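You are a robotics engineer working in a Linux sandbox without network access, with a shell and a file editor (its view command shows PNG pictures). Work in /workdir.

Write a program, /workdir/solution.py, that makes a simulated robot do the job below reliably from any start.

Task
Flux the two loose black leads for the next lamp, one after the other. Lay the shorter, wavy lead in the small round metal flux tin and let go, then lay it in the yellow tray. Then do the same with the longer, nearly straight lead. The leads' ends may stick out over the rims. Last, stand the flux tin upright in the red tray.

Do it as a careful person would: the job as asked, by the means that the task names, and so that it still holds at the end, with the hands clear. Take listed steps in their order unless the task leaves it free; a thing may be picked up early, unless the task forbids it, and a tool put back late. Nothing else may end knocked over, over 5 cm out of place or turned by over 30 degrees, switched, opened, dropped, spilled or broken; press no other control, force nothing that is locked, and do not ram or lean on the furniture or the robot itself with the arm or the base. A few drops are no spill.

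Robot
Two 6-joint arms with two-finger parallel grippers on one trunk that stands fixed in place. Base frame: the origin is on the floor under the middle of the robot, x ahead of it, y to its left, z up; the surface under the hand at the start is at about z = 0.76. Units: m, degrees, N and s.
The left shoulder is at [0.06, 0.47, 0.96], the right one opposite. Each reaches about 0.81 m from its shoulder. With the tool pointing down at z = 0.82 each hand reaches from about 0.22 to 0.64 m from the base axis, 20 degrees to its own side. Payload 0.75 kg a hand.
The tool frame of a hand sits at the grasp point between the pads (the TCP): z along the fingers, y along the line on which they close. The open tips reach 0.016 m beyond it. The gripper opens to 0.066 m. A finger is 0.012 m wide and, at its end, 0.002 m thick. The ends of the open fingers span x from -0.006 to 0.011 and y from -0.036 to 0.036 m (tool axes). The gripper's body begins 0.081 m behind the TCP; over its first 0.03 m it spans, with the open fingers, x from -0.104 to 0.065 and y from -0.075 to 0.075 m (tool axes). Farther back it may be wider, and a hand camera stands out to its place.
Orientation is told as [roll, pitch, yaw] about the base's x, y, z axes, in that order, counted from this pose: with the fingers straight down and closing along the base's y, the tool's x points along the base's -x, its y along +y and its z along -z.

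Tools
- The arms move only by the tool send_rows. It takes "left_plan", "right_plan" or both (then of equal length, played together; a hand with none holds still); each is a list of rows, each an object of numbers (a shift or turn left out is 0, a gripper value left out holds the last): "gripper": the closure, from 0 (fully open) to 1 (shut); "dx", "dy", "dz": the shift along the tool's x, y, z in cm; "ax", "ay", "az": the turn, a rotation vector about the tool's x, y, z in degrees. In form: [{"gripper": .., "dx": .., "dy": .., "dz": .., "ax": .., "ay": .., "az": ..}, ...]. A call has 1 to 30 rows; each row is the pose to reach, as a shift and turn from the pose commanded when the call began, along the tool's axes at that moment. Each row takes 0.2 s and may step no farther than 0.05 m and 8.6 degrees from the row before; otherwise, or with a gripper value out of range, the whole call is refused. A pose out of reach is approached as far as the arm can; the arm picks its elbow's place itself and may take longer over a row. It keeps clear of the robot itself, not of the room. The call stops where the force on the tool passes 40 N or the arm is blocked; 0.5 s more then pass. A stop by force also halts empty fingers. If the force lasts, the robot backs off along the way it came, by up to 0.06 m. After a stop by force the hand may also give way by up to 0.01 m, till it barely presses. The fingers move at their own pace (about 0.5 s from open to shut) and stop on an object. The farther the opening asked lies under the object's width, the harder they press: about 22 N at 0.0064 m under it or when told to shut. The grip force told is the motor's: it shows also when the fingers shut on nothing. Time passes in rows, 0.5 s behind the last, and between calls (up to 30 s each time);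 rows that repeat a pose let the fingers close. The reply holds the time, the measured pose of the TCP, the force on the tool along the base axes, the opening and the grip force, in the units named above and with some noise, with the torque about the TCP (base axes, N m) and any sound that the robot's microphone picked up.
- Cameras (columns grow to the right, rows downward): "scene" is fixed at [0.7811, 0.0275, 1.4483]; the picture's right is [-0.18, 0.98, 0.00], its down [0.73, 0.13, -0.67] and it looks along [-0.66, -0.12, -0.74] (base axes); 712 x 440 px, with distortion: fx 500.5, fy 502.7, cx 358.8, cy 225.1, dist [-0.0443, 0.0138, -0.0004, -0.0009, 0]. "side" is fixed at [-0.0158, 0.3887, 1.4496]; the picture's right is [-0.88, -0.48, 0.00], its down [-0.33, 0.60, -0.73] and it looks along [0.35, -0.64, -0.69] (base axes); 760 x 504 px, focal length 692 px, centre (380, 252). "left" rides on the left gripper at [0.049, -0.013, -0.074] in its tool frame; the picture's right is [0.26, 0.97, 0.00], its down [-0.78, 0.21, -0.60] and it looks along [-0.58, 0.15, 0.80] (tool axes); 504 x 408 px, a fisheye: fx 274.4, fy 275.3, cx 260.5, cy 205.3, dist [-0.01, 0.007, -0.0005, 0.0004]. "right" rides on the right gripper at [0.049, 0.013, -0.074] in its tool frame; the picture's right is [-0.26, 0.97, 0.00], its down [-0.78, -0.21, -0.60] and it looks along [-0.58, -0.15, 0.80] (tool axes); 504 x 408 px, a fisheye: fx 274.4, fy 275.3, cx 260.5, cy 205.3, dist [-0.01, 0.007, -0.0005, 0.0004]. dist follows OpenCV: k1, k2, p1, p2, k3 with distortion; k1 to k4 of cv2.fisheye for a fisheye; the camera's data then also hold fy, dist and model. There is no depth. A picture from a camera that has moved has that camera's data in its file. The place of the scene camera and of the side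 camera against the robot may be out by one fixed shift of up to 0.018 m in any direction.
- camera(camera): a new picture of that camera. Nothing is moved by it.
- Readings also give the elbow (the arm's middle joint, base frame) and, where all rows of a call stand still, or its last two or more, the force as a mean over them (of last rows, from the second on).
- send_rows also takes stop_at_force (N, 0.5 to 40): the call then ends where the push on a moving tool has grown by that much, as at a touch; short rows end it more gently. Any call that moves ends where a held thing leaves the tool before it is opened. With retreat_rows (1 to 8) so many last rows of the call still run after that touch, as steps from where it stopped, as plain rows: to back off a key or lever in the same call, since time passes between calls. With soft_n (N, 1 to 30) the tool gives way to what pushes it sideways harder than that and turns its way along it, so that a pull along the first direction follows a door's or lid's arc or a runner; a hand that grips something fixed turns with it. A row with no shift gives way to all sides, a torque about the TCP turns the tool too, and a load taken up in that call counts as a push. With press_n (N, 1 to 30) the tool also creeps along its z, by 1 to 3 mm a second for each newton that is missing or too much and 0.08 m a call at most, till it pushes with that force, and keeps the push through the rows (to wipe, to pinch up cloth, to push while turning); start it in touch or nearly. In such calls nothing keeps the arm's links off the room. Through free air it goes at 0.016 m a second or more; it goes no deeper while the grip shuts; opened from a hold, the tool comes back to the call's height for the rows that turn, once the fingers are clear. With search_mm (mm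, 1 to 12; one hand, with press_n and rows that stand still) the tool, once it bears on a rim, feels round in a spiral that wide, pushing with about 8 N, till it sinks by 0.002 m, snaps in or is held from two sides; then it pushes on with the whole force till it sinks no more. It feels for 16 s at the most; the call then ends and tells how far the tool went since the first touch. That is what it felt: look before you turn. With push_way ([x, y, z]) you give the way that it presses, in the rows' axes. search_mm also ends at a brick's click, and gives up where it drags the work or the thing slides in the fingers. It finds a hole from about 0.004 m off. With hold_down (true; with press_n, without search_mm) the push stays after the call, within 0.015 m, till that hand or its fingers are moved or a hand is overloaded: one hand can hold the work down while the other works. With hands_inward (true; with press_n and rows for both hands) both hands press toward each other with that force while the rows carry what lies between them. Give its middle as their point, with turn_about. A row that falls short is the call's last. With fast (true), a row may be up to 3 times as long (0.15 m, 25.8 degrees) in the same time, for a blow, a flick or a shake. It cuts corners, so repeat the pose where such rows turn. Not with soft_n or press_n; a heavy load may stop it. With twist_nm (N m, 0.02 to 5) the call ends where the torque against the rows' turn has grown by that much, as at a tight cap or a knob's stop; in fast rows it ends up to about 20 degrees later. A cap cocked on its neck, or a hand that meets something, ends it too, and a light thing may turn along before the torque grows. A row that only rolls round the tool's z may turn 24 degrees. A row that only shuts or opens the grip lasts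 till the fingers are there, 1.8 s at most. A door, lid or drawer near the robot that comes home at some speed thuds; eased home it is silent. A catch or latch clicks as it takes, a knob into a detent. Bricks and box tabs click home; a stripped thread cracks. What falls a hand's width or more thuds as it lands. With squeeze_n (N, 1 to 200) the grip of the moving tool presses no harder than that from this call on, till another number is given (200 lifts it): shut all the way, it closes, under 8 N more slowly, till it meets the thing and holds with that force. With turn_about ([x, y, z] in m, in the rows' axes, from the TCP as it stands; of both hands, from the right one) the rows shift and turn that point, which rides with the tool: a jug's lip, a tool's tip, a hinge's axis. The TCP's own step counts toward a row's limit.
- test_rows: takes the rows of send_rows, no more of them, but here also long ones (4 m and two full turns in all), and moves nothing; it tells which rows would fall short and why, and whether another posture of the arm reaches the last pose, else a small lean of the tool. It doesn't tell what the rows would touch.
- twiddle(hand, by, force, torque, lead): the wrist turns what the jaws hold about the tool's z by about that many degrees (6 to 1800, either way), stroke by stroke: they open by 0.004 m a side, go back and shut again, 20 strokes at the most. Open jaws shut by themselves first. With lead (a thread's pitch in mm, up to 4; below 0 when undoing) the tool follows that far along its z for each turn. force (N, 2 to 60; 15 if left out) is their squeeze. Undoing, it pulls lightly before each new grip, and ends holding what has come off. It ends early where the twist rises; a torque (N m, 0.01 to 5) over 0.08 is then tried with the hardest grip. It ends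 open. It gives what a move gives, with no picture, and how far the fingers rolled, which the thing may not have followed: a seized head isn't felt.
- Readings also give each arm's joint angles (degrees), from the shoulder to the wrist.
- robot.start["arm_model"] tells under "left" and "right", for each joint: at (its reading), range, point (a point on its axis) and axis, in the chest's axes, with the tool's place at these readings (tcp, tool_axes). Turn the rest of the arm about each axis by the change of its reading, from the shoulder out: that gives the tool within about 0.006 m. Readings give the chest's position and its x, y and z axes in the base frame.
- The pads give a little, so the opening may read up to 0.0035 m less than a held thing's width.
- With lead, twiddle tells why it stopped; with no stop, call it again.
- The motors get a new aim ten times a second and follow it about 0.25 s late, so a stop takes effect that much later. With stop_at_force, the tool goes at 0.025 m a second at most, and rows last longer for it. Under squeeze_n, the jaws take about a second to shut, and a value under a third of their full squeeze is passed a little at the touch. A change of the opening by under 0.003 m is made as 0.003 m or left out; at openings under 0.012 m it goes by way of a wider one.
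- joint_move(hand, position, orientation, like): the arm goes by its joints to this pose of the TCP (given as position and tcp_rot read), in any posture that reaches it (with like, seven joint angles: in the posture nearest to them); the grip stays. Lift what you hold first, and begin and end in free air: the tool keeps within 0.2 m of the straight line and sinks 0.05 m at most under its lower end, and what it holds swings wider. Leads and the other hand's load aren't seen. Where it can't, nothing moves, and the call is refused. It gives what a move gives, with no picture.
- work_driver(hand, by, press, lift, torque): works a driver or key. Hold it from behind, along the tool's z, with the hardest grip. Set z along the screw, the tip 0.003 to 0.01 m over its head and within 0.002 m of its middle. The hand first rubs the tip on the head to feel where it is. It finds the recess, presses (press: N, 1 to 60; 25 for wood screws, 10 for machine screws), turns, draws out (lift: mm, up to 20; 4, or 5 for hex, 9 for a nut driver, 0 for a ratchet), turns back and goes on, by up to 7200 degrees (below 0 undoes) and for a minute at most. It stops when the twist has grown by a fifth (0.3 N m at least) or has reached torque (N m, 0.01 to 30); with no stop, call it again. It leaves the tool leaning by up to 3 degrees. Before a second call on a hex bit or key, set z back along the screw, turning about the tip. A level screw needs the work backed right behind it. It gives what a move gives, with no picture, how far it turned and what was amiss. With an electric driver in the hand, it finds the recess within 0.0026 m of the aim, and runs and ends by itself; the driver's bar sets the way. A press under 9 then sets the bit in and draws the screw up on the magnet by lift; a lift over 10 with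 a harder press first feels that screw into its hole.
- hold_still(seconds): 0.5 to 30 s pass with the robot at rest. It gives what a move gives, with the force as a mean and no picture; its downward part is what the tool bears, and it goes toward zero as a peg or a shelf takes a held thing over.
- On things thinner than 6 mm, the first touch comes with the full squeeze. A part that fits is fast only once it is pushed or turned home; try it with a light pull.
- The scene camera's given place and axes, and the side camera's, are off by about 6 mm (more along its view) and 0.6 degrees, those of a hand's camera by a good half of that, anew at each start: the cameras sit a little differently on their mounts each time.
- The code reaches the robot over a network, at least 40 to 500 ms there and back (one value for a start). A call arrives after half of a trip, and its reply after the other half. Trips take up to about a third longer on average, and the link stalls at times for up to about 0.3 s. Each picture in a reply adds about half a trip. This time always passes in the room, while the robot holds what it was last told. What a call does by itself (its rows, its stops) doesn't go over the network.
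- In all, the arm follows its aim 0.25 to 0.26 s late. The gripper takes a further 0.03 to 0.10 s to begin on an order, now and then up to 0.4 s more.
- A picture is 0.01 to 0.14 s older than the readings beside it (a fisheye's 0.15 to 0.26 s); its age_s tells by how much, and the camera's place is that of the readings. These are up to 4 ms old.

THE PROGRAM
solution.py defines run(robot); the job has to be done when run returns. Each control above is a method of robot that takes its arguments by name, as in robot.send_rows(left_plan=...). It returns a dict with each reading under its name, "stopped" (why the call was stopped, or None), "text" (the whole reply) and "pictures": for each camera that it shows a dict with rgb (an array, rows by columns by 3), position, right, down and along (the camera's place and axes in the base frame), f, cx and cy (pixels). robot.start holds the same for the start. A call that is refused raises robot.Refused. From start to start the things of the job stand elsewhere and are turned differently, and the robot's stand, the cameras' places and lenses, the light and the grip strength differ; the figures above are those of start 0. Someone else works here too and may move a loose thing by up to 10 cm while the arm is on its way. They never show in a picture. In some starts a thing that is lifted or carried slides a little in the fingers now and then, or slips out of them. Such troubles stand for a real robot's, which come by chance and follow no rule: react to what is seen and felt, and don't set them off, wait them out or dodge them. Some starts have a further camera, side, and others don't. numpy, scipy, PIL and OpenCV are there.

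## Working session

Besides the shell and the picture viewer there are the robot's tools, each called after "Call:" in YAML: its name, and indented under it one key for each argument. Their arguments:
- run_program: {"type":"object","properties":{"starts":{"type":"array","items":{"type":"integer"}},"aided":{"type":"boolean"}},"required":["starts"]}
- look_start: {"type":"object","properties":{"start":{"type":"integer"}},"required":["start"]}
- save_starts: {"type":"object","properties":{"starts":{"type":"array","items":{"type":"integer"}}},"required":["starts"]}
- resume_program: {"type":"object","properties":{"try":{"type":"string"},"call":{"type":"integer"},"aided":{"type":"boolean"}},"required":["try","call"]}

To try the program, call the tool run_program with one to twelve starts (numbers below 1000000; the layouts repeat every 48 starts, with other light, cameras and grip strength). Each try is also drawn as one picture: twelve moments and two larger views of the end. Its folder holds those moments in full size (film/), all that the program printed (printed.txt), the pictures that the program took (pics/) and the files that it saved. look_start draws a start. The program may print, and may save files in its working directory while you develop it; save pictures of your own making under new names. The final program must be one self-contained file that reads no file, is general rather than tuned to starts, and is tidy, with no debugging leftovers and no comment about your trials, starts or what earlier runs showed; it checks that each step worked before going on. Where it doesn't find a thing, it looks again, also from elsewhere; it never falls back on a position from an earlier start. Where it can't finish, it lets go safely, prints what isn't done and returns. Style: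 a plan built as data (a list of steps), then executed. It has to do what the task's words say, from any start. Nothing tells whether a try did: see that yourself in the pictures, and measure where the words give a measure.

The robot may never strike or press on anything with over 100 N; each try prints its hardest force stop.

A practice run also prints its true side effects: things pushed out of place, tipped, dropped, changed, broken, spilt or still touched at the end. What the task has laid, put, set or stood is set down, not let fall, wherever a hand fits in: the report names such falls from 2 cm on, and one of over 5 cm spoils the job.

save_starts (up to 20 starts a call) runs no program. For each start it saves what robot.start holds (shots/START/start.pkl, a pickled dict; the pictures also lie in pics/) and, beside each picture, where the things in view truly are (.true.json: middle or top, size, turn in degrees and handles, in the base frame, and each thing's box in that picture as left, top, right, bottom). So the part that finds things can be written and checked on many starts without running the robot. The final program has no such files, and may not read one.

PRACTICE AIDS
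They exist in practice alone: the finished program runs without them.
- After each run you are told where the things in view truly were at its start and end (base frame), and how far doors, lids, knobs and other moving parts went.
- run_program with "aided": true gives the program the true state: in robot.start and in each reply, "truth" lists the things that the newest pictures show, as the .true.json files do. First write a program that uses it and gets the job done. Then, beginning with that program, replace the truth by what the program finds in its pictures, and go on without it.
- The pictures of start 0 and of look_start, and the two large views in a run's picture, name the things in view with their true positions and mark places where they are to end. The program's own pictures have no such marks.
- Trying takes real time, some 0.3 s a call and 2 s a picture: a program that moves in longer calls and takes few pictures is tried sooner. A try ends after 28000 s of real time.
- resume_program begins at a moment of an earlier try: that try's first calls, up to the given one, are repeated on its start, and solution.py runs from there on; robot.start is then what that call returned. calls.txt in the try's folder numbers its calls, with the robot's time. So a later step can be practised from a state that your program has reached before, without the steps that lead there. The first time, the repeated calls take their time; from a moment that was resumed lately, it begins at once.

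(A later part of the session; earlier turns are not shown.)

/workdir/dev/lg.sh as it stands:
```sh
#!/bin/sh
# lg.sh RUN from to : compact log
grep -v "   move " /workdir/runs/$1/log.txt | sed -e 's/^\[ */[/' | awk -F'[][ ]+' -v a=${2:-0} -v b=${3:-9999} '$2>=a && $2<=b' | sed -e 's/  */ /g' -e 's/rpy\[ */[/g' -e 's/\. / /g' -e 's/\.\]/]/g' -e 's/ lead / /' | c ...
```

```bash
cd /workdir; cat src/c_things.py
```

```text
# ---------------------------------------------------------------- the things, and how they are found

@dataclass
class Sighting:
    pose: Pose
    quality: float
    seen: float

    def worth(self):
        return self.quality + 0.5 * min(self.seen, 0.7)


def box_around(point, half):
    return point[:2] - half, point[:2] + half


def bench_edge(view, point):
    """The x at which the bench's wooden front edge is seen near a point."""
    plan = Plan(view, (point[:2] - [0.05, 0.04], point[:2] + [0.01, 0.04]), BENCH, 0.002, 0)
    warmth = np.log((plan.rgb[..., 0] + 20) / (plan.rgb[..., 2] + 20))
    wood = plan.seen & (warmth > np.median(warmth) + 0.2)
    rows = np.flatnonzero(wood.sum(1) > 0.3 * plan.seen.sum(1) + 2)
    return plan.place((rows[0], 0))[0] if len(rows) else -np.inf


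class Thing:
    """What is known of a thing."""

    def __init__(self, name):
        self.name = name
        self.pose = None  # Where it was last.
        self.misses = []  # Where on it pinches have failed.
        self.deeper = 0.0  # How much deeper than usual the next pinch has to reach.
        self.lifted = False  # Whether it was taken up, and has not been set down since.

    def note_miss(self, place, too_shallow):
        """Fingers that shut on nothing were too high; those that hold loosely have the thing too far up."""
        self.misses.append(place)
        self.deeper += 0.003 if too_shallow else -0.003
        if not -0.004 < self.deeper < 0.007:
            self.deeper = 0.0

    def note_lift(self):
        self.misses, self.deeper, self.lifted = [], 0.0, True


class Lead(Thing):
    """A stiff black lead: bare end, red cores, sheath, red cores, plug. Its x axis runs along it to the plug."""
    RADIUS = 0.0018
    DIRECTIONS = 12
    GOOD = 0.74
    BITE, ROLLS, DROOP, STANDS = 0.0065, (0, -7, 7, -17, 17, -30, 30), 0.36, False
    STEREO = True

    def __init__(self, name, course_mm, balance_mm, resting_rolls):
        """course_mm: the middle line as it lies flat; its second point and the last but two end the sheath."""
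        super().__init__(name)
        self.restings, self.edge = turn(0, np.array(resting_rolls)), -np.inf
        course = np.array(course_mm) / 1000
        knots = np.r_[0, np.cumsum(length(np.diff(course, axis=0)))]
        self.curve = CubicSpline(knots, course)
        self.sheath = np.arange(knots[1], knots[-3], 0.004)
        self.cores = np.array([[0.003, knots[1]], knots[-3:-1]])
        along = np.linspace(0, knots[-1], 90)
        self.body = self.curve(along)
        self.radii = np.where(along > knots[-2], 2 * self.RADIUS, self.RADIUS)
        self.beyond = np.vstack([self.curve(end) + np.outer([0.008, 0.012, 0.016], sign * self.curve(end, 1))
                                 for end, sign in ((0, -1), (knots[-1], 1))])
        self.balance = np.array(balance_mm) / 1000
        self.middle = along[length(self.body - self.balance).argmin()]
        self.halves = np.array([along < self.middle, along >= self.middle])
        self.centre = self.balance / 2

    def at(self, pose, along):
        """Points and tangents, at distances along the lead."""
        return pose.apply(self.curve(along)), unit(self.curve(along, 1)) @ pose.R.T

    def anchors(self):
        """Where the lead can be pinched, its direction there, the way up, and a cost for the place.

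        At the bench's edge it is taken where it lies farthest in, and drawn inward.
        """
        along = self.sheath[1:-1]
        points, tangents = self.at(self.pose, along)
        inward = points[:, 0] - self.edge
        cost = (((along - self.middle) / 0.02) ** 2 + length(self.curve(along, 2)) / 20
                + 24 * ramp(-inward, -0.014, 0.004))
        return points + np.outer(inward < 0.02, [0.002, 0, 0]), tangents, UP, cost

    def walls(self, points):
        """How far points lie beside the lead, and its height there, as for a container without an inside."""
        body = self.pose.apply(self.body[::3])
        distances = length(points[..., None, :2] - body[:, :2])
        top = body[distances.argmin(-1), 2] + 2 * self.RADIUS
        return distances.min(-1), top, top

    def layings(self, hold):
        """Ways to lay the held lead along the base's x axis: attitudes, shifts along it, and costs."""
        hanging = TOOL_DOWN @ hold.R
        level = turn(1, np.degrees(np.arcsin(hanging[2, 0]))) @ turn(2, -heading(hanging[:, 0])) @ hanging
        slope, offset = np.array([(0, 0), (-9, 0), (9, 0), (-11, 0.012), (-11, 0.022), (11, -0.022), (11, -0.032)]).T
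        index, roll = combinations(range(len(slope)), (0, -12, 12, -24, 24, -36, 36))
        return turn(1, slope[index]) @ turn(0, roll) @ level, offset[index], abs(slope[index]) / 11

    @staticmethod
    def darkness(line, flank):
        return (flank - line) / (flank + 25)

    @staticmethod
    def tints(rgb):
        """How red and how yellow colours are."""
        red, green, blue = np.moveaxis(rgb, -1, 0)
        return np.array([red - green, green - blue]) / (red + green + 30)

    @staticmethod
    def scales(view, point):
        """How far from the lead its flanks are taken, and how much of its contrast this camera keeps."""
        pixel = view.pixel_size(point)
        return max(0.0036, 2.4 * pixel), min(1.0, 0.0011 / pixel)

    def dark_profiles(self, view, points, tangents, offsets):
        """Directions across the lead; how much darker a line is than both flanks, and than one; what is in sight."""
        flank, sharpness = self.scales(view, points.mean(0))
        across = view.across(points, tangents)
        colours, seen = zip(*(view.profiles(points, across, np.asarray(offsets) + s * flank) for s in (0, -1, 1)))
        line, *flanks = np.max(colours, -1)
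        return across, *(self.darkness(line, side) / sharpness for side in np.sort(flanks, 0)), np.all(seen, 0)

    def red_profile(self, view, points, tangents):
        """How much redder than both flanks a line is, without being yellower, and what is in sight."""
        flank, sharpness = self.scales(view, points.mean(0))
        offsets = [-1.6 * flank, 1.6 * flank, -0.0026, -0.0013, 0.0, 0.0013, 0.0026]
        rgb, seen = view.profiles(points, view.across(points, tangents), offsets)
        tints = self.tints(rgb)
        redder, yellower = tints[..., 2:] - tints[..., :2].max(-1, keepdims=True)
        return (redder - np.maximum(yellower, 0)).max(1) / sharpness, seen.all(1)

    def measure(self, view, pose, reach):
        points, tangents = self.at(pose, self.sheath)
        offsets = np.linspace(-reach, reach, 25)
        across, dark, _, seen = self.dark_profiles(view, points, tangents, offsets)
        found, dark = best_offsets(dark * seen, offsets, reach)
        parts = [(points, across, found, ramp(dark, 0.06, 0.25))]
        shifts = np.linspace(-2 * reach, 2 * reach, 25)
        for end, sign in ((self.cores[0, 1], -1), (self.cores[1, 0], 1)):
            point, tangent = self.at(pose, np.array([end]))
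            (red, seen), (black, also) = (self.red_profile(view, point + np.outer(shifts + side, tangent), tangent)
                                          for side in (0.002 * sign, -0.002 * sign))
            reddening = (ramp(red, 0, 0.3) - ramp(black, 0, 0.3)) * seen * also
            found, rise = best_offsets(reddening[None], shifts, 2 * reach)
            onward = np.cross(unit(point - view.eye), view.across(point, tangent))
            parts.append((point, onward, found * (onward * tangent).sum(), 2 * ramp(rise, 0.15, 0.5)))
        return joined(parts)

    def judge(self, view, pose):
        """How well the picture shows the sheath, red cores at both its ends, and no more sheath beyond."""
        near = [-0.0007, 0.0, 0.0007]
        _, line, edge, seen = self.dark_profiles(view, *self.at(pose, self.sheath), near)
        seen = seen.all(1)
        sheath = np.maximum(ramp(line, 0.04, 0.22), 0.6 * ramp(edge, 0.2, 0.4)).max(1)
        quality = (sheath * seen).sum() / max(seen.sum(), 8)
        for core in self.cores:
            red, shown = self.red_profile(view, *self.at(pose, np.linspace(core[0] - 0.002, core[1] + 0.002, 7)))
            missing = 1 - ramp(np.sort(red)[-3:].mean(), 0.03, 0.11) if shown.all() else 0.55
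            quality -= 0.22 * missing * self.scales(view, pose.p)[1]
        beyond = pose.apply(self.beyond)
        _, line, _, shown = self.dark_profiles(view, beyond, np.repeat(beyond[[2, 5]] - beyond[[0, 3]], 3, 0), near)
        return quality - 0.15 * (ramp(line, 0.06, 0.25) * shown).max(1).mean(), seen.mean()

    def refine(self, views, pose, slack, reaches=(0.006, 0.005, 0.004, 0.003, 0.002, 0.002)):
        pose = fit_pose(pose, lambda at, reach: joined(self.measure(v, at, reach) for v in views), reaches, slack)
        poses = [fit_pose(pose, partial(self.measure, view), (0.002, 0.002), (0.002, 0.002, 0.0005, 0.3, 0.3, 0.5))
                 for view in views]
        quality, seen = np.array([self.judge(*pair) for pair in zip(views, poses)]).T
        return Sighting(poses[0], np.average(quality, weights=seen + 1e-6), seen.max())

    def guesses(self, view, box, height, attitudes):
        """The likeliest poses in the box, by matching the lead's shape to dark lines and red spots."""
        plan = Plan(view, box, height, 0.0015, 0.12)
        flank, sharpness = self.scales(view, plan.middle)
        spread = np.ones((3, 3), np.uint8)
        seen = cv2.erode(plan.seen.astype(np.uint8), np.ones((7, 7), np.uint8)) > 0
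        dark = [ramp(self.darkness(line, np.minimum(left, right)) / sharpness, 0.04, 0.3)
                for line, left, right in plan.lines(plan.rgb.max(-1), 1.2 * flank, self.DIRECTIONS)]
        dark = [cv2.dilate(np.where(seen, layer, 0.4).astype(np.float32), spread) for layer in dark]
        red = cv2.morphologyEx(self.tints(plan.rgb)[0], cv2.MORPH_TOPHAT, np.ones((7, 7), np.uint8))
        red = cv2.dilate((1.5 * ramp(red / sharpness, 0.03, 0.12) * seen).astype(np.float32), spread, iterations=2)
        along = np.r_[self.sheath[::2], self.cores.mean(1)]
        found = []
        for attitude in attitudes:
            matches = []
            for yaw in range(0, 360, 4):
                pose = Pose(plan.middle, turn(2, yaw) @ attitude)
                points, tangents = self.at(pose, along)
                flat = view.onto(points, height)
                tangents = view.onto(points + 0.001 * tangents, height) - flat
                layers = [dark[i] for i in direction_index(tangents[:-2], self.DIRECTIONS)] + [red, red]
                score, index = peak(plan.total(layers, flat - plan.middle))
                matches.append((score, Pose(plan.place(index), pose.R)))
            found += [match for i, match in enumerate(matches)
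                      if match[0] >= max(matches[i - 1][0], matches[(i + 1) % len(matches)][0])]
        return [pose for _, pose in sorted(found, key=lambda match: -match[0])]

    def find(self, view, box):
        """Looks for the lead resting on the bench."""
        guesses = self.guesses(view, box, BENCH + 0.003, self.restings)[:4 * len(self.restings)]
        return max((self.refine([view], guess, (0.02, 0.02, 0.001, 2, 2, 10)) for guess in guesses), key=Sighting.worth)

    def examine(self, views, containers):
        """Looks for the lead near its supposed place: flat on the bench, or in any attitude in or on a container."""
        box = box_around(self.pose.p, 0.06)
        flat = self.find(views[0], box)
        self.edge = bench_edge(views[0], flat.pose.p)
        if flat.worth() > 1.2 and self.room(flat.pose, containers) > 0.006:
            return flat
        attitudes = [turn(1, pitch) @ turn(0, roll) for pitch in (0, -18, 18) for roll in range(0, 360, 45)]
        guesses = self.guesses(views[0], box, BENCH + 0.02, attitudes)[:24] + [flat.pose, self.pose]
        free = max((self.refine(views, guess, (0.02, 0.02, 0.01, 15, 15, 15)) for guess in guesses), key=Sighting.worth)
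        if not len(self.bearings(free.pose, containers)[0]):
            return flat
        free.pose = self.settle(views[0], free.pose, containers)
        return free

    def settle(self, view, pose, containers):
        """Moves the lead along the camera's rays till it rests on what bears it."""
        return fit_pose(pose, lambda at, reach: joined([self.measure(view, at, reach), self.bearings(at, containers)]),
                        (0.006, 0.005, 0.004, 0.003, 0.002, 0.002), (0.02, 0.02, 0.02, 3, 3, 10))

    def room(self, pose, containers):
        """How far the lead keeps outside the containers."""
        return min((container.walls(pose.apply(self.body))[0].min() for container in containers), default=np.inf)

    def bearings(self, pose, containers):
        """Features to fit: where the lead rests on the floor or rim of the container that it reaches farthest into."""
        points = pose.apply(self.body)
        underside = points[:, 2] - self.radii
        outside, level, floor = min((container.walls(points) for container in containers), key=lambda w: w[0].min())
        crossing = (outside.min() < -0.01) & (np.convolve(outside > 0.005, np.ones(13), "same") > 0)
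        parts = self.halves & (abs(outside) < 0.0035) & (crossing | (underside > level - 0.016))
        if outside.max() < 0.005:
            level, parts = floor, [outside < 0.005]
        lowest = [np.where(part, underside, np.inf).argmin() for part in parts if part.any()]
        return points[lowest], np.tile(UP, (len(lowest), 1)), level - underside[lowest], np.full(len(lowest), 8.0)

    def follow(self, view):
        """Finds the lead again, very near its known place and at its known height."""
        across = unit(np.cross(UP, self.pose.R[:, 0]))
        return max((self.refine([view], self.pose.shifted(shift * across), (0.01, 0.01, 0.0005, 1, 1, 4),
                                (0.009, 0.007, 0.005, 0.004, 0.003, 0.002)) for shift in (0, -0.006, 0.006)),
                   key=Sighting.worth)

    def view_yaws(self):
        return heading(self.pose.R[:, 0]) + np.array([0, 180])

    def lies_in(self, target):
        return target.walls(self.pose.apply(np.array([np.zeros(3), self.balance])))[0].max() < -0.007


class Container(Thing):
    """What the tin and the trays have in common."""
    STEREO = False

    def examine(self, views, containers):
        return self.find(views[0], box_around(self.pose.p, 0.06))

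    def follow(self, view):
        return self.find(view, box_around(self.pose.p, 0.03))

    def view_yaws(self):
        return np.arange(0, 360, 15)

    def seeming_rise(self, view, point):
        """How much too high a hand's picture shows what lies at a point, as far as this container tells."""
        return 0.0


class Tin(Container):
    """The flux tin: a brown ring round a pale disc of flux. Its origin is the middle of its rim."""
    RADIUS, WALL, HEIGHT, DEPTH = 0.0316, 0.003, 0.023, 0.016
    FLUX_RADIUS, FLUX_DEPTH = 0.0264, 0.01
    GOOD, UPRIGHT = 0.75, np.cos(np.radians(14))
    BITE, ROLLS, DROOP, STANDS, ROOM = 0.011, (8,), 0.16, True, 0.003
    OUTWARD = turn(2, np.arange(48) * 7.5)[..., 0]
    ROUND = np.cross(UP, OUTWARD)

    def __init__(self, name):
        super().__init__(name)
        self.body = np.vstack([self.RADIUS * self.OUTWARD, self.RADIUS * self.OUTWARD - self.HEIGHT * UP])
        self.radii, self.centre = np.zeros(len(self.body)), np.zeros(3)

    def anchors(self):
        """Where the wall can be pinched, its direction there, the way up along it, and no extra cost."""
        points = self.pose.apply((self.RADIUS - self.WALL / 2) * self.OUTWARD)
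        return points, self.ROUND @ self.pose.R.T, self.pose.R[:, 2], 0.0

    def layings(self, hold):
        """Ways to stand the held tin with the hand toward the base's x axis: attitudes, shifts along it, and costs."""
        offset = np.array([0, -0.01, 0.01, -0.02, 0.02])
        return turn(2, np.full(5, -heading(hold.inverse().apply(FINGERTIP)))), offset, np.zeros(5)

    def walls(self, points):
        """How far points lie outside the wall, the height of its rim, and that of the floor inside it."""
        outside = length((points - self.pose.p)[..., :2]) - self.RADIUS + self.WALL / 2
        return outside, self.pose.p[2], self.pose.p[2] - self.DEPTH

    @staticmethod
    def paler(inside, outside):
        return np.log((inside.min(-1) + 20) / (outside.min(-1) + 20)) / 0.3

    @staticmethod
    def browner(inside, outside):
        """How much warmer than the bench, or less red than a tray, the first colour is."""
        tints = [rgb / (rgb.sum(-1, keepdims=True) + 30) for rgb in (inside, outside)]
        red, green, blue = np.moveaxis(tints[0] - tints[1], -1, 0)
        return np.maximum(red - blue, (green - red) / 2) / 0.06

    def rings(self, view, pose):
        """The rim's outline and the outline of as much flux as is in sight, each with the contrast across it."""
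        eye = pose.inverse().apply(view.eye)
        flux = self.FLUX_RADIUS * self.OUTWARD - self.FLUX_DEPTH * UP
        opening = self.RADIUS - self.WALL
        hidden = length(flux + (eye - flux) * self.FLUX_DEPTH / (eye[2] + self.FLUX_DEPTH)) > opening
        flux[hidden] = opening * self.OUTWARD[hidden]
        return (pose.apply(self.RADIUS * self.OUTWARD), self.browner), (pose.apply(flux), self.paler)

    def edges(self, view, pose, offsets, half):
        """For both rings: points, inward directions, contrasts at offsets along these, and what is in sight."""
        half = max(half, view.pixel_size(pose.p))
        for points, contrast in self.rings(view, pose):
            inward = view.across(points, self.ROUND @ pose.R.T)
            (inside, seen), (outside, also) = (view.profiles(points, inward, offsets + s * half) for s in (1, -1))
            yield points, inward, contrast(inside, outside) * seen * also, (seen & also).all(1)

    def measure(self, view, pose, reach):
        offsets = np.linspace(-reach, reach, 25)
        parts = []
        for weight, (points, inward, contrast, _) in zip((1.0, 0.6), self.edges(view, pose, offsets, 0.0008)):
            found, contrast = best_offsets(contrast / np.maximum(contrast.max(1, keepdims=True), 1), offsets, reach)
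            parts.append((points, inward, found, weight * ramp(contrast, 0.15, 0.8)))
        return joined(parts)

    def judge(self, view, pose):
        """How well the picture shows both rings, and cream-coloured flux within them."""
        (_, _, rim, seen), (edge, _, flux, also) = self.edges(view, pose, np.array([-0.0005, 0.0005]), 0.0016)
        quality = sum(weight * (ramp(contrast.max(1), 0.2, 0.7) * shown).sum() / max(shown.sum(), 12)
                      for weight, contrast, shown in ((0.6, rim, seen), (0.4, flux, also)))
        rgb, shown = view.colours(edge.mean(0) + (edge - edge.mean(0)) * np.array([0.2, 0.5, 0.8])[:, None, None])
        if shown.sum() < 20:
            return 0.0, seen.mean()
        rgb = np.median(rgb[shown], 0)
        return quality - 0.5 * ramp(np.ptp(rgb) / (rgb.max() + 1), 0.4, 0.55), seen.mean()

    def refine(self, view, pose, slack):
        pose = fit_pose(pose, partial(self.measure, view), (0.008, 0.006, 0.004, 0.003, 0.002, 0.0015, 0.001), slack)
        return Sighting(pose, *self.judge(view, pose))

    def guesses(self, view, box):
        """The places in the box that look most like the middle of the two rings."""
        plan = Plan(view, box, BENCH + self.HEIGHT, 0.0015, 0.04)
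        rgb = cv2.blur(plan.rgb, (3, 3))
        scores = np.zeros(plan.size, np.float32)
        for way in self.OUTWARD[::3, :2] / plan.cell:
            for contrast, *radii in ((self.paler, 0.014, 0.029), (self.browner, 0.027, 0.037)):
                inside, outside = (np.round(radius * way).astype(int) for radius in radii)
                scores += np.where(plan.inner(plan.seen, inside) & plan.inner(plan.seen, outside),
                                   ramp(contrast(plan.inner(rgb, inside), plan.inner(rgb, outside)), 0.1, 1.0), 0.4)
        scores = cv2.GaussianBlur(scores, (0, 0), 1.5)
        for _ in range(8):
            _, index = peak(scores)
            cv2.circle(scores, (int(index[1]), int(index[0])), 6, 0, -1)
            yield plan.place(index)

    def find(self, view, box):
        """Looks for the tin standing upright; it may seem higher or lower, since a hand's pose is read roughly."""
        slack = (0.02, 0.02, 0.003 if view.fisheye else 0.0003, 0.3, 0.3, 0.01)
        sighting = max((self.refine(view, Pose(place, np.eye(3)), slack) for place in self.guesses(view, box)),
                       key=Sighting.worth)
        sighting.pose.p[2] = BENCH + self.HEIGHT
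        return sighting

    def seeming_rise(self, view, point):
        sighting = self.find(view, box_around(self.pose.p, 0.04))
        if sighting.quality < self.GOOD or sighting.seen < 0.6 or length((point - sighting.pose.p)[:2]) > 0.05:
            return 0.0
        for _ in range(2):
            sighting = self.refine(view, sighting.pose, (0.02, 0.02, 0.02, 0.3, 0.3, 0.01))
        return np.clip(sighting.pose.p[2] - BENCH - self.HEIGHT, -0.009, 0.009)

    def examine(self, views, containers):
        """Looks for the tin near its supposed place: upright, or else leaning on something."""
        upright = super().examine(views, containers)
        leans = [np.eye(3)] + [spin(25 * axis) for axis in self.OUTWARD[::8]]
        place = views[0].onto(upright.pose.p, BENCH + self.HEIGHT + 0.012)
        free = max((self.refine(views[0], Pose(place, lean), (0.02, 0.02, 0.02, 20, 20, 0.01)) for lean in leans),
                   key=Sighting.worth)
        return free if free.pose.R[2, 2] < self.UPRIGHT and free.quality > upright.quality + 0.05 else upright

    def follow(self, view):
        if self.pose.R[2, 2] > self.UPRIGHT:
            return super().follow(view)
        return self.refine(view, self.pose, (0.01, 0.01, 0.0005, 1, 1, 0.01))

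    def lies_in(self, target):
        return self.pose.R[2, 2] > self.UPRIGHT and target.walls(self.pose.apply(self.body))[0].max() < 0.002


class Tray(Container):
    """A coloured tray. Its origin is the middle of its rim, and its x axis runs along its long side."""
    HALF, HEIGHT, DEPTH = np.array([0.07, 0.05]), 0.028, 0.025
    GOOD = 0.6
    ROOM = 0.025

    def __init__(self, name, hue):
        super().__init__(name)
        self.hue = hue

    def walls(self, points):
        """How far points lie outside the wall, the height of its rim, and that of the floor inside it."""
        over = abs(((points - self.pose.p) @ self.pose.R)[..., :2]) - (self.HALF - 0.002)
        return length(np.maximum(over, 0)) + np.minimum(over.max(-1), 0), self.pose.p[2], self.pose.p[2] - self.DEPTH

    def outline(self, view, pose):
        """The tray's corners, as seen on the plane of its rim, from its middle."""
        corners = np.array(list(product((-1, 1), (-1, 1))))
        rim = np.c_[corners * self.HALF, np.zeros(4)]
        foot = np.c_[corners * (self.HALF - 0.005), np.full(4, -self.HEIGHT)]
        return (view.onto(pose.apply(np.vstack([rim, foot])), pose.p[2]) - pose.p)[:, :2]

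    def match(self, view, box, height, cell, yaws):
        """The pose at which the tray's outline covers most of its colour, with its rim at that height."""
        plan = Plan(view, box, height, cell, 0.13)
        hue, saturation, value = cv2.split(cv2.cvtColor(plan.rgb / 255, cv2.COLOR_RGB2HSV))
        coloured = (abs(wrap(hue - self.hue)) < 18) & (saturation > 0.27) & (value > 0.15)
        votes = (np.where(coloured, 1.0, np.where(value < 0.25, -0.3, -1.0)) * plan.seen).astype(np.float32)
        x, y = np.indices(plan.size)
        best = (-np.inf,)
        for yaw in yaws:
            corners = self.outline(view, Pose(plan.middle, turn(2, yaw))) / cell + plan.margin
            shape = np.zeros((2 * plan.margin + 1,) * 2, np.float32)
            cv2.fillConvexPoly(shape, cv2.convexHull((16 * corners[:, ::-1]).round().astype(np.int32)), 1.0, shift=4)
            scores = cv2.matchTemplate(votes, shape, cv2.TM_CCORR)[:plan.size[0], :plan.size[1]] / shape.sum()
            if self.pose is not None:
                away = np.hypot(plan.low[0] + cell * x - self.pose.p[0], plan.low[1] + cell * y - self.pose.p[1])
                scores -= 0.5 * np.minimum(away, 0.04) + 0.0005 * abs(wrap(yaw - heading(self.pose.R[:, 0]), 180))
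            score, index = peak(scores)
            if score > best[0]:
                best = score, index, yaw, shape
        _, (i, j), yaw, shape = best
        seen, coloured = (layer[i:i + len(shape), j:j + len(shape)] for layer in (plan.seen, coloured & plan.seen))
        around = (cv2.dilate(shape, np.ones((3, 3)), iterations=int(0.012 / cell)) - shape) * seen
        quality = (coloured * shape).sum() / ((seen * shape).sum() + 1) - (coloured * around).sum() / (around.sum() + 1)
        return Sighting(Pose(plan.place((i, j)), turn(2, yaw)), quality, (seen * shape).sum() / shape.sum())

    def find(self, view, box):
        """Looks for the tray on the bench; it may seem higher or lower, since a hand's height is read roughly."""
        rim = BENCH + self.HEIGHT
        rough = self.match(view, box, rim, 0.003, range(0, 180, 6)).pose
        yaws = heading(rough.R[:, 0]) + np.arange(-20, 21, 2)
        sighting = max((self.match(view, box_around(rough.p, 0.03), rim + off, 0.0015, yaws)
                        for off in ((-0.01, -0.005, 0, 0.005, 0.01) if view.fisheye else (0,))),
                       key=lambda sighting: sighting.quality - 3 * abs(sighting.pose.p[2] - rim))
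        sighting.pose.p[2] = rim
        return sighting


class FarCorners:
    """The bench's corners beyond the work, where tall equipment may stand."""
    X, Y, TOP = 0.425, 0.405, 0.915

    @classmethod
    def walls(cls, points):
        return np.maximum(cls.X - points[..., 0], cls.Y - abs(points[..., 1])), cls.TOP, cls.TOP


@dataclass
class FreeSpot:
    """A place on the bench to put a thing down for a while."""
    pose: Pose
    ROOM = 0.02
```

```bash
cd /workdir; cat src/z_debug.py; ls runs/023_start15 | head -30; cat runs/023_start15/printed.txt | cut -c1-200
```

```text
# ---- development logging (not part of the final program)
import pickle as _pk, time as _time, traceback as _tb
np.set_printoptions(suppress=True, linewidth=220, precision=4)
_S = dict(robot=None, truth={}, n=0, t=0.0, calls=0, pics=0, views=[], job=None)
_NAMES = {'wavy lead': 'threaded housing wire', 'straight lead': 'connector lead', 'flux tin': 'flux tin', 'yellow tray': 'yellow parts tray', 'red tray': 'red scrap tray'}
def _log(*a):
    with open('log.txt', 'a') as f: print(f"[{_S['calls']:3d} {_S['t']:5.1f}]", *a, file=f)
def _ps(p): return f"({p.p[0]*1000:.0f},{p.p[1]*1000:.0f},{p.p[2]*1000:.1f}) rpy{Rotation.from_matrix(p.R).as_euler('xyz', degrees=True).round(0)}"
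def _ts(p): return _ps(Pose(p.p, p.R @ TOOL_DOWN))
def _tr(th):
    t = _S['truth'].get(_NAMES.get(th.name))
    return '' if t is None else f"TRUE {(np.array(t['centre'])*1000).round(0)} yaw {t.get('yaw')} tilt {t.get('tilt')} z {t.get('foot_top_z')}"
class _Robot:
    def __init__(self, r): self._r = r; self.start = r.start; self.Refused = r.Refused; self._note(r.start)
    def _note(self, reply):
        _S['t'] = reply.get('t', _S['t'])
        if reply.get('pictures'): _S['truth'] = {t['name']: t for t in reply.get('truth') or []}
    def __getattr__(self, name):
        f = getattr(self._r, name)
        def g(**kw):
            reply = f(**kw); _S['calls'] += 1; self._note(reply)
            if name == 'camera': _S['pics'] += 1
            if name == 'send_rows':
                extra = [k for k in reply if not k.startswith(('left_', 'right_', 'chest')) and k not in ('t', 'text', 'stopped', 'pictures', 'truth') and 'joints allow' not in k]
                if extra or reply['stopped'] or 'short' in reply['text']: _log('   REPLY', reply['stopped'], {k: reply[k] for k in extra})
            return reply
        return g
def _draw(view, thing, pose, tag):
    im = np.ascontiguousarray(np.asarray(view.lens['rgb'])[:, :, ::-1])
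    if view.fisheye:
        cs, _ = cv2.findContours((view.clear > 0.5).astype(np.uint8), cv2.RETR_LIST, cv2.CHAIN_APPROX_SIMPLE); cv2.drawContours(im, cs, -1, (255, 128, 0), 1)
    for th, po, col in [(c, c.pose, (255, 255, 0)) for c in _S['job'].containers if c.pose is not None and c is not thing] + [(thing, pose, (0, 255, 0))]:
        if isinstance(th, Tray):
            pts = np.c_[np.array([[1, 1], [1, -1], [-1, -1], [-1, 1], [1, 1]]) * th.HALF, np.zeros(5)]; pts = np.vstack([np.linspace(a, b, 10) for a, b in zip(pts, pts[1:])])
        else: pts = th.body[:48:2] if isinstance(th, Tin) else th.body[::4]
        for p in view.project(po.apply(pts)):
            if np.all(abs(p) < 5000): cv2.circle(im, (int(round(p[0])), int(round(p[1]))), 1, col, -1)
    _S['n'] += 1; name = f"v{_S['n']:02d}"
    cv2.putText(im, f'{name} {tag}', (4, 16), 0, 0.5, (0, 255, 255), 2); cv2.imwrite(name + '.jpg', im, [cv2.IMWRITE_JPEG_QUALITY, 92])
    return name
def _pack(v): return dict(lens={k: x for k, x in v.lens.items() if k != 'rgb'}, png=cv2.imencode('.png', np.asarray(v.lens['rgb']))[1], eye=v.eye, clear=np.packbits(v.clear > 0.5))
def _wrap_seeing(cls, name):
    f = getattr(cls, name)
    def g(self, views, *a):
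        t0 = _time.process_time(); before = self.pose; s = f(self, views, *a); vs = views if isinstance(views, list) else [views]
        n = _draw(vs[0], self, s.pose, f'{name} {self.name} q{s.quality:.2f} s{s.seen:.2f}')
        _S['views'].append(dict(id=n, kind=name, thing=self.name, before=(before.p, before.R), after=(s.pose.p, s.pose.R), views=[_pack(v) for v in vs], truth=_S['truth'],
                                containers={c.name: (c.pose.p, c.pose.R) for c in _S['job'].containers if c.pose is not None}))
        _log(f'  {n} {name} {self.name} q{s.quality:.2f} s{s.seen:.2f} {_ps(s.pose)} d{((s.pose.p-before.p)*1000).round(0)} {_time.process_time()-t0:.1f}s', _tr(self))
        return s
    setattr(cls, name, g)
for _c in (Lead, Container):
    for _n in ('examine', 'follow'): _wrap_seeing(_c, _n)
def _wrap(cls, name, pre=None, post=None):
    f = getattr(cls, name)
    def g(self, *a, **k):
        if pre: pre(self, *a, **k)
        r = f(self, *a, **k)
        if post: post(self, r, *a, **k)
        return r
    setattr(cls, name, g)
def _follow_post(arm, r, way, opening=None):
    if way:
        e = (arm.pose.p - way[-1].p) * 1000
        if length(e) > 3: _log(f'   move {arm.side[0]} n={len(way)} err {e.round(1)} at {_ts(arm.pose)} q{arm.joints(arm.pose).round(0)}')
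_wrap(Arm, 'follow', post=_follow_post)
_trace = []
_wrap(Arm, 'send', post=lambda a, r, *x, **k: _trace.append(f'{a.pose.p[2]*1000:.1f}/{a.push:.0f}'))
_wrap(Arm, 'sink', pre=lambda a, d: (_trace.clear(), _trace.append(f'{a.pose.p[2]*1000:.1f}/{a.push:.0f}')), post=lambda a, r, d: _log(f'   sink {d*1000:.0f} touch={r} tipz={a.pose.apply(FINGERTIP)[2]*1000:.1f}', ' '.join(_trace)))
_wrap(Arm, 'grip', post=lambda a, r, o: _log(f'   grip {o} -> {a.width} push {a.push} z {a.pose.p[2]*1000:.1f}'))
_wrap(Job, 'perform', pre=lambda j, s: _log(f'STEP {s}'), post=lambda j, r, s: _log(f' result {r}'))
_wrap(Job, 'take', pre=lambda j, th, g: _log(f' take {g.arm.side} cost {g.cost:.1f} {_ts(g.tool)} open {g.opening} grounded {g.grounded} anchor {((th.pose.inverse() @ g.tool).apply(FINGERTIP)*1000).round(0)}'))
_wrap(Job, 'lay_down', pre=lambda j, r: _log(f' lay cost {r.cost:.1f} {_ts(r.tool)} open {r.opening} thing {_ps(r.tool @ j.hold)} width {j.arm.width}'))
_wrap(Job, '__init__', pre=lambda j, *a: _S.update(job=j), post=lambda j, r, robot, leads, cs: [_log(f'start {t.name}', None if t.pose is None else _ps(t.pose)) for t in leads + cs])
_wrap(Job, 'check_load', pre=lambda j, *a: j.arm.width < 0.002 and _log(f'   thin {j.arm.width}'))
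_wrap(Job, 'close_look', post=lambda j, r, th: r[1] and _log(f'   rise {r[1]*1000:.1f}'))
_finit = Failed.__init__
def _failed(self, *a): _finit(self, *a); _log(' FAILED', *a)
Failed.__init__ = _failed
_run = run
def run(robot):
    t0 = _time.time()
    try: _run(_Robot(robot))
    except Exception: _log(_tb.format_exc()); raise
    finally:
        _pk.dump(_S['views'], open('views.pkl', 'wb')); print(f"calls {_S['calls']} pics {_S['pics']} t {_S['t']} real {_time.time()-t0:.0f}")
calls.txt
film
film.png
log.txt
pics
printed.txt
solution.py
v01.jpg
v02.jpg
v03.jpg
v04.jpg
v05.jpg
v06.jpg
v07.jpg
v08.jpg
v09.jpg
v10.jpg
v11.jpg
v12.jpg
v13.jpg
v14.jpg
v15.jpg
v16.jpg
v17.jpg
v18.jpg
v19.jpg
v20.jpg
v21.jpg
v22.jpg
v23.jpg
Taking the straight lead into the flux tin: the right arm was stopped: stopped in row 5 (right hand): the held thing left the tool; the commanded pose is now the measured one.
While letting go: the straight lead isn't in the fingers.
Taking the straight lead into the flux tin: the right arm was stopped: stopped in row 18 (right hand): the held thing left the tool; the commanded pose is now the measured one.
While letting go: the straight lead isn't in the fingers.
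Taking the straight lead into the flux tin: the straight lead isn't in the fingers.
Taking the straight lead into the flux tin: the straight lead isn't in the fingers.
Taking the straight lead into the flux tin: the straight lead isn't in the fingers.
Taking the straight lead into the flux tin: the straight lead isn't in the fingers.
Taking the straight lead into the flux tin: the straight lead isn't in the fingers.
Taking the straight lead into the flux tin: the straight lead isn't in the fingers.
Not done: the straight lead into the flux tin; the straight lead into the yellow tray; the flux tin into the red tray.
calls 577 pics 173 t 1439.3 real 1845
```

```bash
cd /workdir/dev; sh lg.sh 023_start15 85 260 230 | head -120
```

```text
[87 203.4] v13 examine straight q1.00 s1.00 (405,-247,762.9) [0 -1 -92] d[ 1 10 -0] 0.4s TRUE [ 402 -254 762] yaw 103.0 tilt 0 z [0.759, 0.765]
[87 203.4] take right cost 23.5 (409,-252,777.0) [0 0 87] open 0.022 grounded True anchor [ 9 4 -3]
[89 211.4] v14 follow straight q0.88 s1.00 (402,-247,762.8) [0 -1 -93] d[-3 -1 -0] 0.1s TRUE [ 402 -254 762] yaw 103.0 tilt 0 z [0.759, 0.765]
[90 214.7] grip 0.022 -> 0.022 push 4.5 z 816.9
[101 230.6] sink 23 touch=True tipz=759.6 788.1/5 786.1/6 783.3/5 780.4/6 778.5/5 777.0/6 776.5/10 776.5/15 776.6/10 776.6/7
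[102 232.6] grip 0.01 -> 0.0098 push 5.3 z 776.6
[105 236.9] sink 6 touch=True tipz=759.6 776.6/5 776.6/8 776.5/11 776.6/6
[106 239.0] grip 0.0 -> 0.0029 push 4.1 z 776.4
[107 241.2] REPLY stopped in row 5 (right hand): the held thing left the tool; the commanded pose is now the measured one {'stopped in row 5 (right hand)': 'the held thing left the tool; the commanded pose is now the measured one'
[107 241.2] FAILED the right arm was stopped: stopped in row 5 (right hand): the held thing left the tool; the commanded pose is now the measured one
[107 241.2] thin 0.0
[107 241.2] FAILED the straight isn't in the fingers
[108 243.3] grip 0.014 -> 0.014 push -0.8 z 843.7
[111 248.5] rise 4.9
[111 248.5] v15 examine flux tin q1.00 s1.00 (292,-61,783.0) [0 0 0] d[-0 -0 0] 0.1s TRUE [295 -67 771] yaw 121.0 tilt 0 z [0.76, 0.783]
[113 253.7] v16 examine yellow tray q0.95 s0.86 (480,78,788.0) [0 0 10] d[0 0 0] 0.2s TRUE [480 69 774] yaw -169.0 tilt 0 z [0.76, 0.788]
[115 258.3] v17 examine red tray q0.95 s0.99 (508,-75,788.0) [0 0 90] d[0 0 0] 0.3s TRUE [510 -80 774] yaw -90.0 tilt 0 z [0.76, 0.788]
[119 266.5] v18 examine straight q1.00 s1.00 (415,-249,762.9) [-0 -0 -106] d[ 15 0 -67] 0.5s TRUE [ 409 -258 762] yaw 90.0 tilt 0 z [0.759, 0.765]
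[123 273.7] v19 examine straight q1.00 s1.00 (414,-252,762.9) [-0 -1 -107] d[-0 -3 0] 0.4s TRUE [ 409 -258 762] yaw 90.0 tilt 0 z [0.759, 0.765]
[123 273.7] take right cost 23.4 (417,-258,777.0) [0 0 72] open 0.022 grounded True anchor [ 9 4 -3]
[125 281.9] v20 follow straight q0.88 s1.00 (412,-253,762.8) [-0 -1 -108] d[-2 -1 -0] 0.1s TRUE [ 409 -258 762] yaw 90.0 tilt 0 z [0.759, 0.765]
[126 284.8] grip 0.022 -> 0.0224 push 5.0 z 817.5
[138 302.2] sink 23 touch=True tipz=759.4 788.3/5 786.4/5 783.6/5 782.2/4 779.5/4 778.6/6 776.5/6 776.4/9 776.3/14 776.4/9 776.4/7
[139 304.2] grip 0.01 -> 0.01 push 5.1 z 776.4
[143 309.9] sink 6 touch=True tipz=759.4 776.4/5 776.4/10 776.3/13 776.3/10 776.4/5
[144 311.9] grip 0.0 -> 0.0029 push 6.3 z 776.4
[146 319.1] REPLY stopped in row 18 (right hand): the held thing left the tool; the commanded pose is now the measured one {'heard': 'thud, thud, thud', 'stopped in row 18 (right hand)': 'the held thing left the tool; the commande
[146 319.1] FAILED the right arm was stopped: stopped in row 18 (right hand): the held thing left the tool; the commanded pose is now the measured one
[146 319.1] thin 0.0
[146 319.1] FAILED the straight isn't in the fingers
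[148 321.3] rise 5.3
[148 321.3] v21 examine flux tin q1.00 s1.00 (291,-61,783.0) [0 0 -0] d[-0 0 0] 0.1s TRUE [295 -67 771] yaw 121.0 tilt 0 z [0.76, 0.783]
[150 326.3] v22 examine yellow tray q0.96 s0.91 (480,77,788.0) [0 0 8] d[0 0 0] 0.2s TRUE [480 69 774] yaw -169.0 tilt 0 z [0.76, 0.788]
[152 330.9] v23 examine red tray q0.94 s0.93 (510,-72,788.0) [0 0 88] d[0 0 0] 0.2s TRUE [510 -80 774] yaw -90.0 tilt 0 z [0.76, 0.788]
[154 336.3] rise 4.8
[156 339.2] rise 4.1
[156 339.2] v24 examine straight q0.48 s0.97 (251,-55,763.0) [90 -0 89] d[-34 -25 -69] 1.2s TRUE [153 -50 55] yaw -94.0 tilt 0 z [0.006, 0.103]
[159 351.3] rise 2.5
[161 354.3] rise 2.3
[161 354.3] v25 examine straight q0.62 s0.73 (248,27,763.0) [-0 0 86] d[-37 56 -69] 1.2s TRUE [153 -50 54] yaw -94.0 tilt 0 z [0.005, 0.104]
[165 363.5] v26 examine straight q0.66 s0.85 (233,71,763.0) [125 0 -92] d[-15 45 -0] 1.2s TRUE [153 -50 54] yaw -94.0 tilt 0 z [0.005, 0.104]
[169 373.0] v27 examine straight q0.62 s1.00 (245,113,763.0) [56 -0 87] d[12 42 0] 1.4s TRUE [153 -50 54] yaw -94.0 tilt 0 z [0.005, 0.104]
[176 392.2] v28 examine straight q0.36 s1.00 (506,229,763.0) [125 0 -178] d[-26 11 0] 1.4s 
[183 416.2] v29 examine straight q0.63 s1.00 (246,-193,763.0) [124 -0 88] d[ 12 -15 -0] 1.3s TRUE [153 -50 54] yaw -94.0 tilt 0 z [0.004, 0.104]
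[188 432.9] v30 examine straight q0.64 s0.97 (245,-145,763.0) [56 0 87] d[10 33 0] 1.4s TRUE [153 -51 54] yaw -94.0 tilt 0 z [0.004, 0.104]
[193 451.2] rise 6.5
[195 454.6] rise 6.7
[195 454.6] v31 examine straight q0.63 s0.73 (250,-139,763.0) [-180 0 -89] d[ -4 -61 0] 1.3s TRUE [153 -51 54] yaw -94.0 tilt 0 z [0.004, 0.104]
[198 467.1] rise 1.0
[200 470.6] rise 0.4
[200 470.6] v32 examine straight q0.66 s0.97 (245,-50,763.0) [55 0 88] d[-8 29 0] 1.4s TRUE [153 -51 53] yaw -94.0 tilt 0 z [0.003, 0.104]
[210 497.5] v33 examine straight q0.55 s1.00 (543,-401,763.0) [90 0 178] d[ 6 -16 0] 1.4s TRUE [153 -51 53] yaw -94.0 tilt 0 z [0.003, 0.104]
[215 512.8] v34 examine straight q0.44 s1.00 (570,-401,763.0) [55 0 -1] d[ 33 -17 0] 1.3s TRUE [153 -51 53] yaw -94.0 tilt 0 z [0.003, 0.104]
[222 537.3] v35 examine straight q0.47 s1.00 (561,236,763.0) [0 0 30] d[ 14 -11 -0] 1.4s 
[227 552.7] v36 examine straight q0.53 s1.00 (594,258,762.9) [-0 0 11] d[47 11 -0] 1.4s 
[233 565.9] v37 examine straight q0.57 s1.00 (516,231,763.1) [0 0 23] d[-20 0 0] 1.5s 
[238 581.5] v38 examine straight q0.46 s1.00 (520,224,763.0) [180 -0 -159] d[-16 -7 -0] 1.4s 
[244 597.3] v39 examine straight q0.38 s1.00 (522,64,756.7) [175 27 26] d[42 34 -6] 1.6s 
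[251 616.8] v40 examine straight q0.35 s1.00 (506,229,763.0) [180 0 -178] d[-39 4 0] 1.5s 
[257 633.6] v41 examine straight q0.66 s1.00 (256,70,763.0) [55 0 84] d[-6 32 0] 1.4s 
[257 633.6] take left cost 26.9 (261,105,778.9) [-7 -10 -99] open 0.022 grounded True anchor [36 -0 -2]
[259 644.1] v42 follow straight q0.46 s1.00 (252,74,763.1) [56 0 84] d[-4 4 0] 0.1s 
[260 647.0] grip 0.022 -> 0.0218 push 6.3 z 816.6
```

View /workdir/runs/023_start15/film.png

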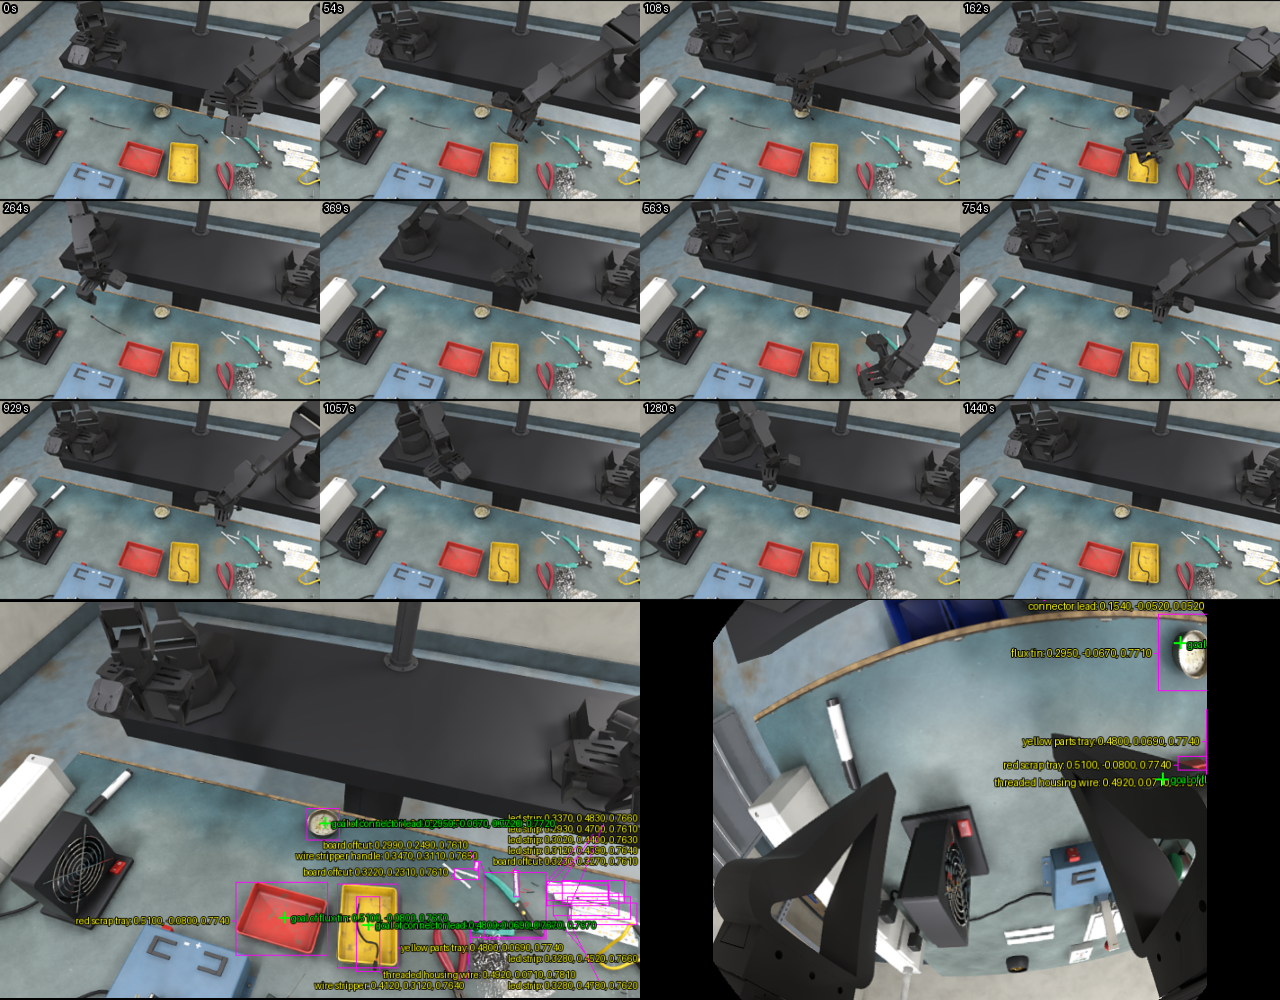

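```bash
cd /workdir/runs; for d in 01[6-9]_* 02*; do if grep -q "left the tool" $d/log.txt 2>/dev/null; then echo "== $d"; grep -A14 "FAILED.*left the tool" $d/log.txt | grep -E "FAILED.*left|examine (wavy|straight|flux)" | sed -e 's/  */ /g' -e 's/FAILED the \(left\|right\) arm was stopped: stopped in//' -e 's/: the held thing.*//' | cut -c1-170; fi; done
```

```text
== 016_start24
[ 96 189.1]  row 9 (right hand)
[100 193.3] v13 examine straight lead q1.00 s1.00 (330,-220,762.3) rpy[-0. -0. 30.] d[ 38. -45. -73.] 0.4s TRUE [ 339. -213. 762.] yaw -132.0 tilt 0 z [0.759, 0.765]
[104 202.1] v14 examine straight lead q1.00 s1.00 (337,-219,762.2) rpy[-0. 3. 30.] d[ 7. 1. -0.] 0.4s TRUE [ 339. -213. 762.] yaw -132.0 tilt 0 z [0.759, 0.765]
[160 303.7]  row 9 (left hand)
[166 311.0] v21 examine straight lead q1.00 s1.00 (498,43,783.8) rpy[101. 7. 138.] d[ 19. -20. -55.] 1.4s TRUE [501. 44. 778.] yaw -31.0 tilt 0 z [0.764, 0.793]
[170 317.5] v22 examine straight lead q0.99 s1.00 (496,43,784.0) rpy[103. 7. 138.] d[-2. -0. 0.] 1.6s TRUE [501. 44. 778.] yaw -31.0 tilt 0 z [0.764, 0.793]
[213 393.0]  row 6 (right hand)
[217 398.3] v28 examine flux tin q1.00 s1.00 (314,-43,783.0) rpy[-0. 0. -0.] d[ 0. -0. 0.] 0.1s TRUE [318. -33. 771.] yaw 153.0 tilt 0 z [0.76, 0.783]
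[219 401.3] v29 examine flux tin q0.98 s1.00 (316,-43,783.0) rpy[-0. 0. 0.] d[-0. -0. 0.] 0.1s TRUE [318. -33. 771.] yaw 153.0 tilt 0 z [0.76, 0.783]
== 019_start57
[ 67 140.2]  row 7 (left hand)
[ 69 142.3] v11 examine flux tin q0.96 s1.00 (321,-56,783.0) rpy[-0. -0. 0.] d[0. 0. 0.] 0.1s TRUE [325. -53. 771.] yaw -41.0 tilt 0 z [0.76, 0.783]
[ 77 157.7] v14 examine wavy lead q0.74 s1.00 (327,-82,791.6) rpy[146. 17. 159.] d[ 7. -23. -54.] 1.1s TRUE [335. -78. 779.] yaw 139.0 tilt 0 z [0.759, 0.798]
[ 81 165.3] v15 examine wavy lead q0.66 s1.00 (329,-83,780.6) rpy[-150. -13. 157.] d[ 2. -1. -11.] 1.2s TRUE [335. -78. 779.] yaw 139.0 tilt 0 z [0.759, 0.798]
[138 273.6]  row 8 (right hand)
[140 276.2] v22 examine flux tin q0.99 s1.00 (325,-50,783.0) rpy[-0. -0. 0.] d[-0. -0. 0.] 0.1s TRUE [325. -53. 771.] yaw -41.0 tilt 0 z [0.76, 0.783]
[148 290.6] v25 examine straight lead q0.88 s1.00 (358,-176,762.2) rpy[125. 2. 62.] d[ 12. -40. -76.] 0.5s TRUE [ 348. -182. 762.] yaw 77.0 tilt 0 z [0.759, 0.765]
[152 296.5] v26 examine straight lead q1.00 s1.00 (354,-180,762.7) rpy[ -0. -2. -118.] d[-4. -4. 0.] 0.5s TRUE [ 348. -182. 762.] yaw 77.0 tilt 0 z [0.759, 0.765]
== 019_start58
[114 221.0]  row 6 (right hand)
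[116 223.7] v16 examine flux tin q0.99 s1.00 (386,-9,783.0) rpy[-0. -0. -0.] d[-0. 0. 0.] 0.1s TRUE [386. -15. 771.] yaw -173.0 tilt 0 z [0.76, 0.783]
[124 240.7] v19 examine straight lead q1.00 s1.00 (416,-152,762.8) rpy[ -0. 1. -61.] d[ 9. 1. -69.] 1.5s TRUE [ 404. -153. 762.] yaw 130.0 tilt 0 z [0.759, 0.765]
[128 247.3] v20 examine straight lead q1.00 s1.00 (411,-147,762.6) rpy[125. -2. 119.] d[-5. 5. -0.] 1.5s TRUE [ 404. -153. 762.] yaw 130.0 tilt 0 z [0.759, 0.765]
== 021_start73
[163 273.1]  row 5 (right hand)
[167 277.5] v22 examine flux tin q0.91 s1.00 (276,-190,783.0) rpy[ 0. 0. -0.] d[-0. 0. 0.] 0.1s TRUE [ 278. -207. 771.] yaw -100.0 tilt 0 z [0.76, 0.783]
[169 280.4] v23 examine flux tin q0.94 s1.00 (276,-195,783.0) rpy[ 0. 0. -0.] d[ 0. -0. 0.] 0.1s TRUE [ 278. -207. 771.] yaw -100.0 tilt 0 z [0.76, 0.783]
[175 293.4] v26 examine flux tin q0.92 s1.00 (277,-195,783.0) rpy[ 0. -0. 0.] d[-0. 0. 0.] 0.1s TRUE [ 278. -207. 771.] yaw -100.0 tilt 0 z [0.76, 0.783]
== 023_start15
[107 241.2]  row 5 (right hand)
[111 248.5] v15 examine flux tin q1.00 s1.00 (292,-61,783.0) rpy[0. 0. 0.] d[-0. -0. 0.] 0.1s TRUE [295. -67. 771.] yaw 121.0 tilt 0 z [0.76, 0.783]
[119 266.5] v18 examine straight lead q1.00 s1.00 (415,-249,762.9) rpy[ -0. -0. -106.] d[ 15. 0. -67.] 0.5s TRUE [ 409. -258. 762.] yaw 90.0 tilt 0 z [0.759, 0.765]
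[123 273.7] v19 examine straight lead q1.00 s1.00 (414,-252,762.9) rpy[ -0. -1. -107.] d[-0. -3. 0.] 0.4s TRUE [ 409. -258. 762.] yaw 90.0 tilt 0 z [0.759, 0.765]
[146 319.1]  row 18 (right hand)
[148 321.3] v21 examine flux tin q1.00 s1.00 (291,-61,783.0) rpy[ 0. 0. -0.] d[-0. 0. 0.] 0.1s TRUE [295. -67. 771.] yaw 121.0 tilt 0 z [0.76, 0.783]
[156 339.2] v24 examine straight lead q0.48 s0.97 (251,-55,763.0) rpy[90. -0. 89.] d[-34. -25. -69.] 1.2s TRUE [153. -50. 55.] yaw -94.0 tilt 0 z [0.006, 0.103]
[161 354.3] v25 examine straight lead q0.62 s0.73 (248,27,763.0) rpy[-0. 0. 86.] d[-37. 56. -69.] 1.2s TRUE [153. -50. 54.] yaw -94.0 tilt 0 z [0.005, 0.104]
[165 363.5] v26 examine straight lead q0.66 s0.85 (233,71,763.0) rpy[125. 0. -92.] d[-15. 45. -0.] 1.2s TRUE [153. -50. 54.] yaw -94.0 tilt 0 z [0.005, 0.104]
[169 373.0] v27 examine straight lead q0.62 s1.00 (245,113,763.0) rpy[56. -0. 87.] d[12. 42. 0.] 1.4s TRUE [153. -50. 54.] yaw -94.0 tilt 0 z [0.005, 0.104]
```

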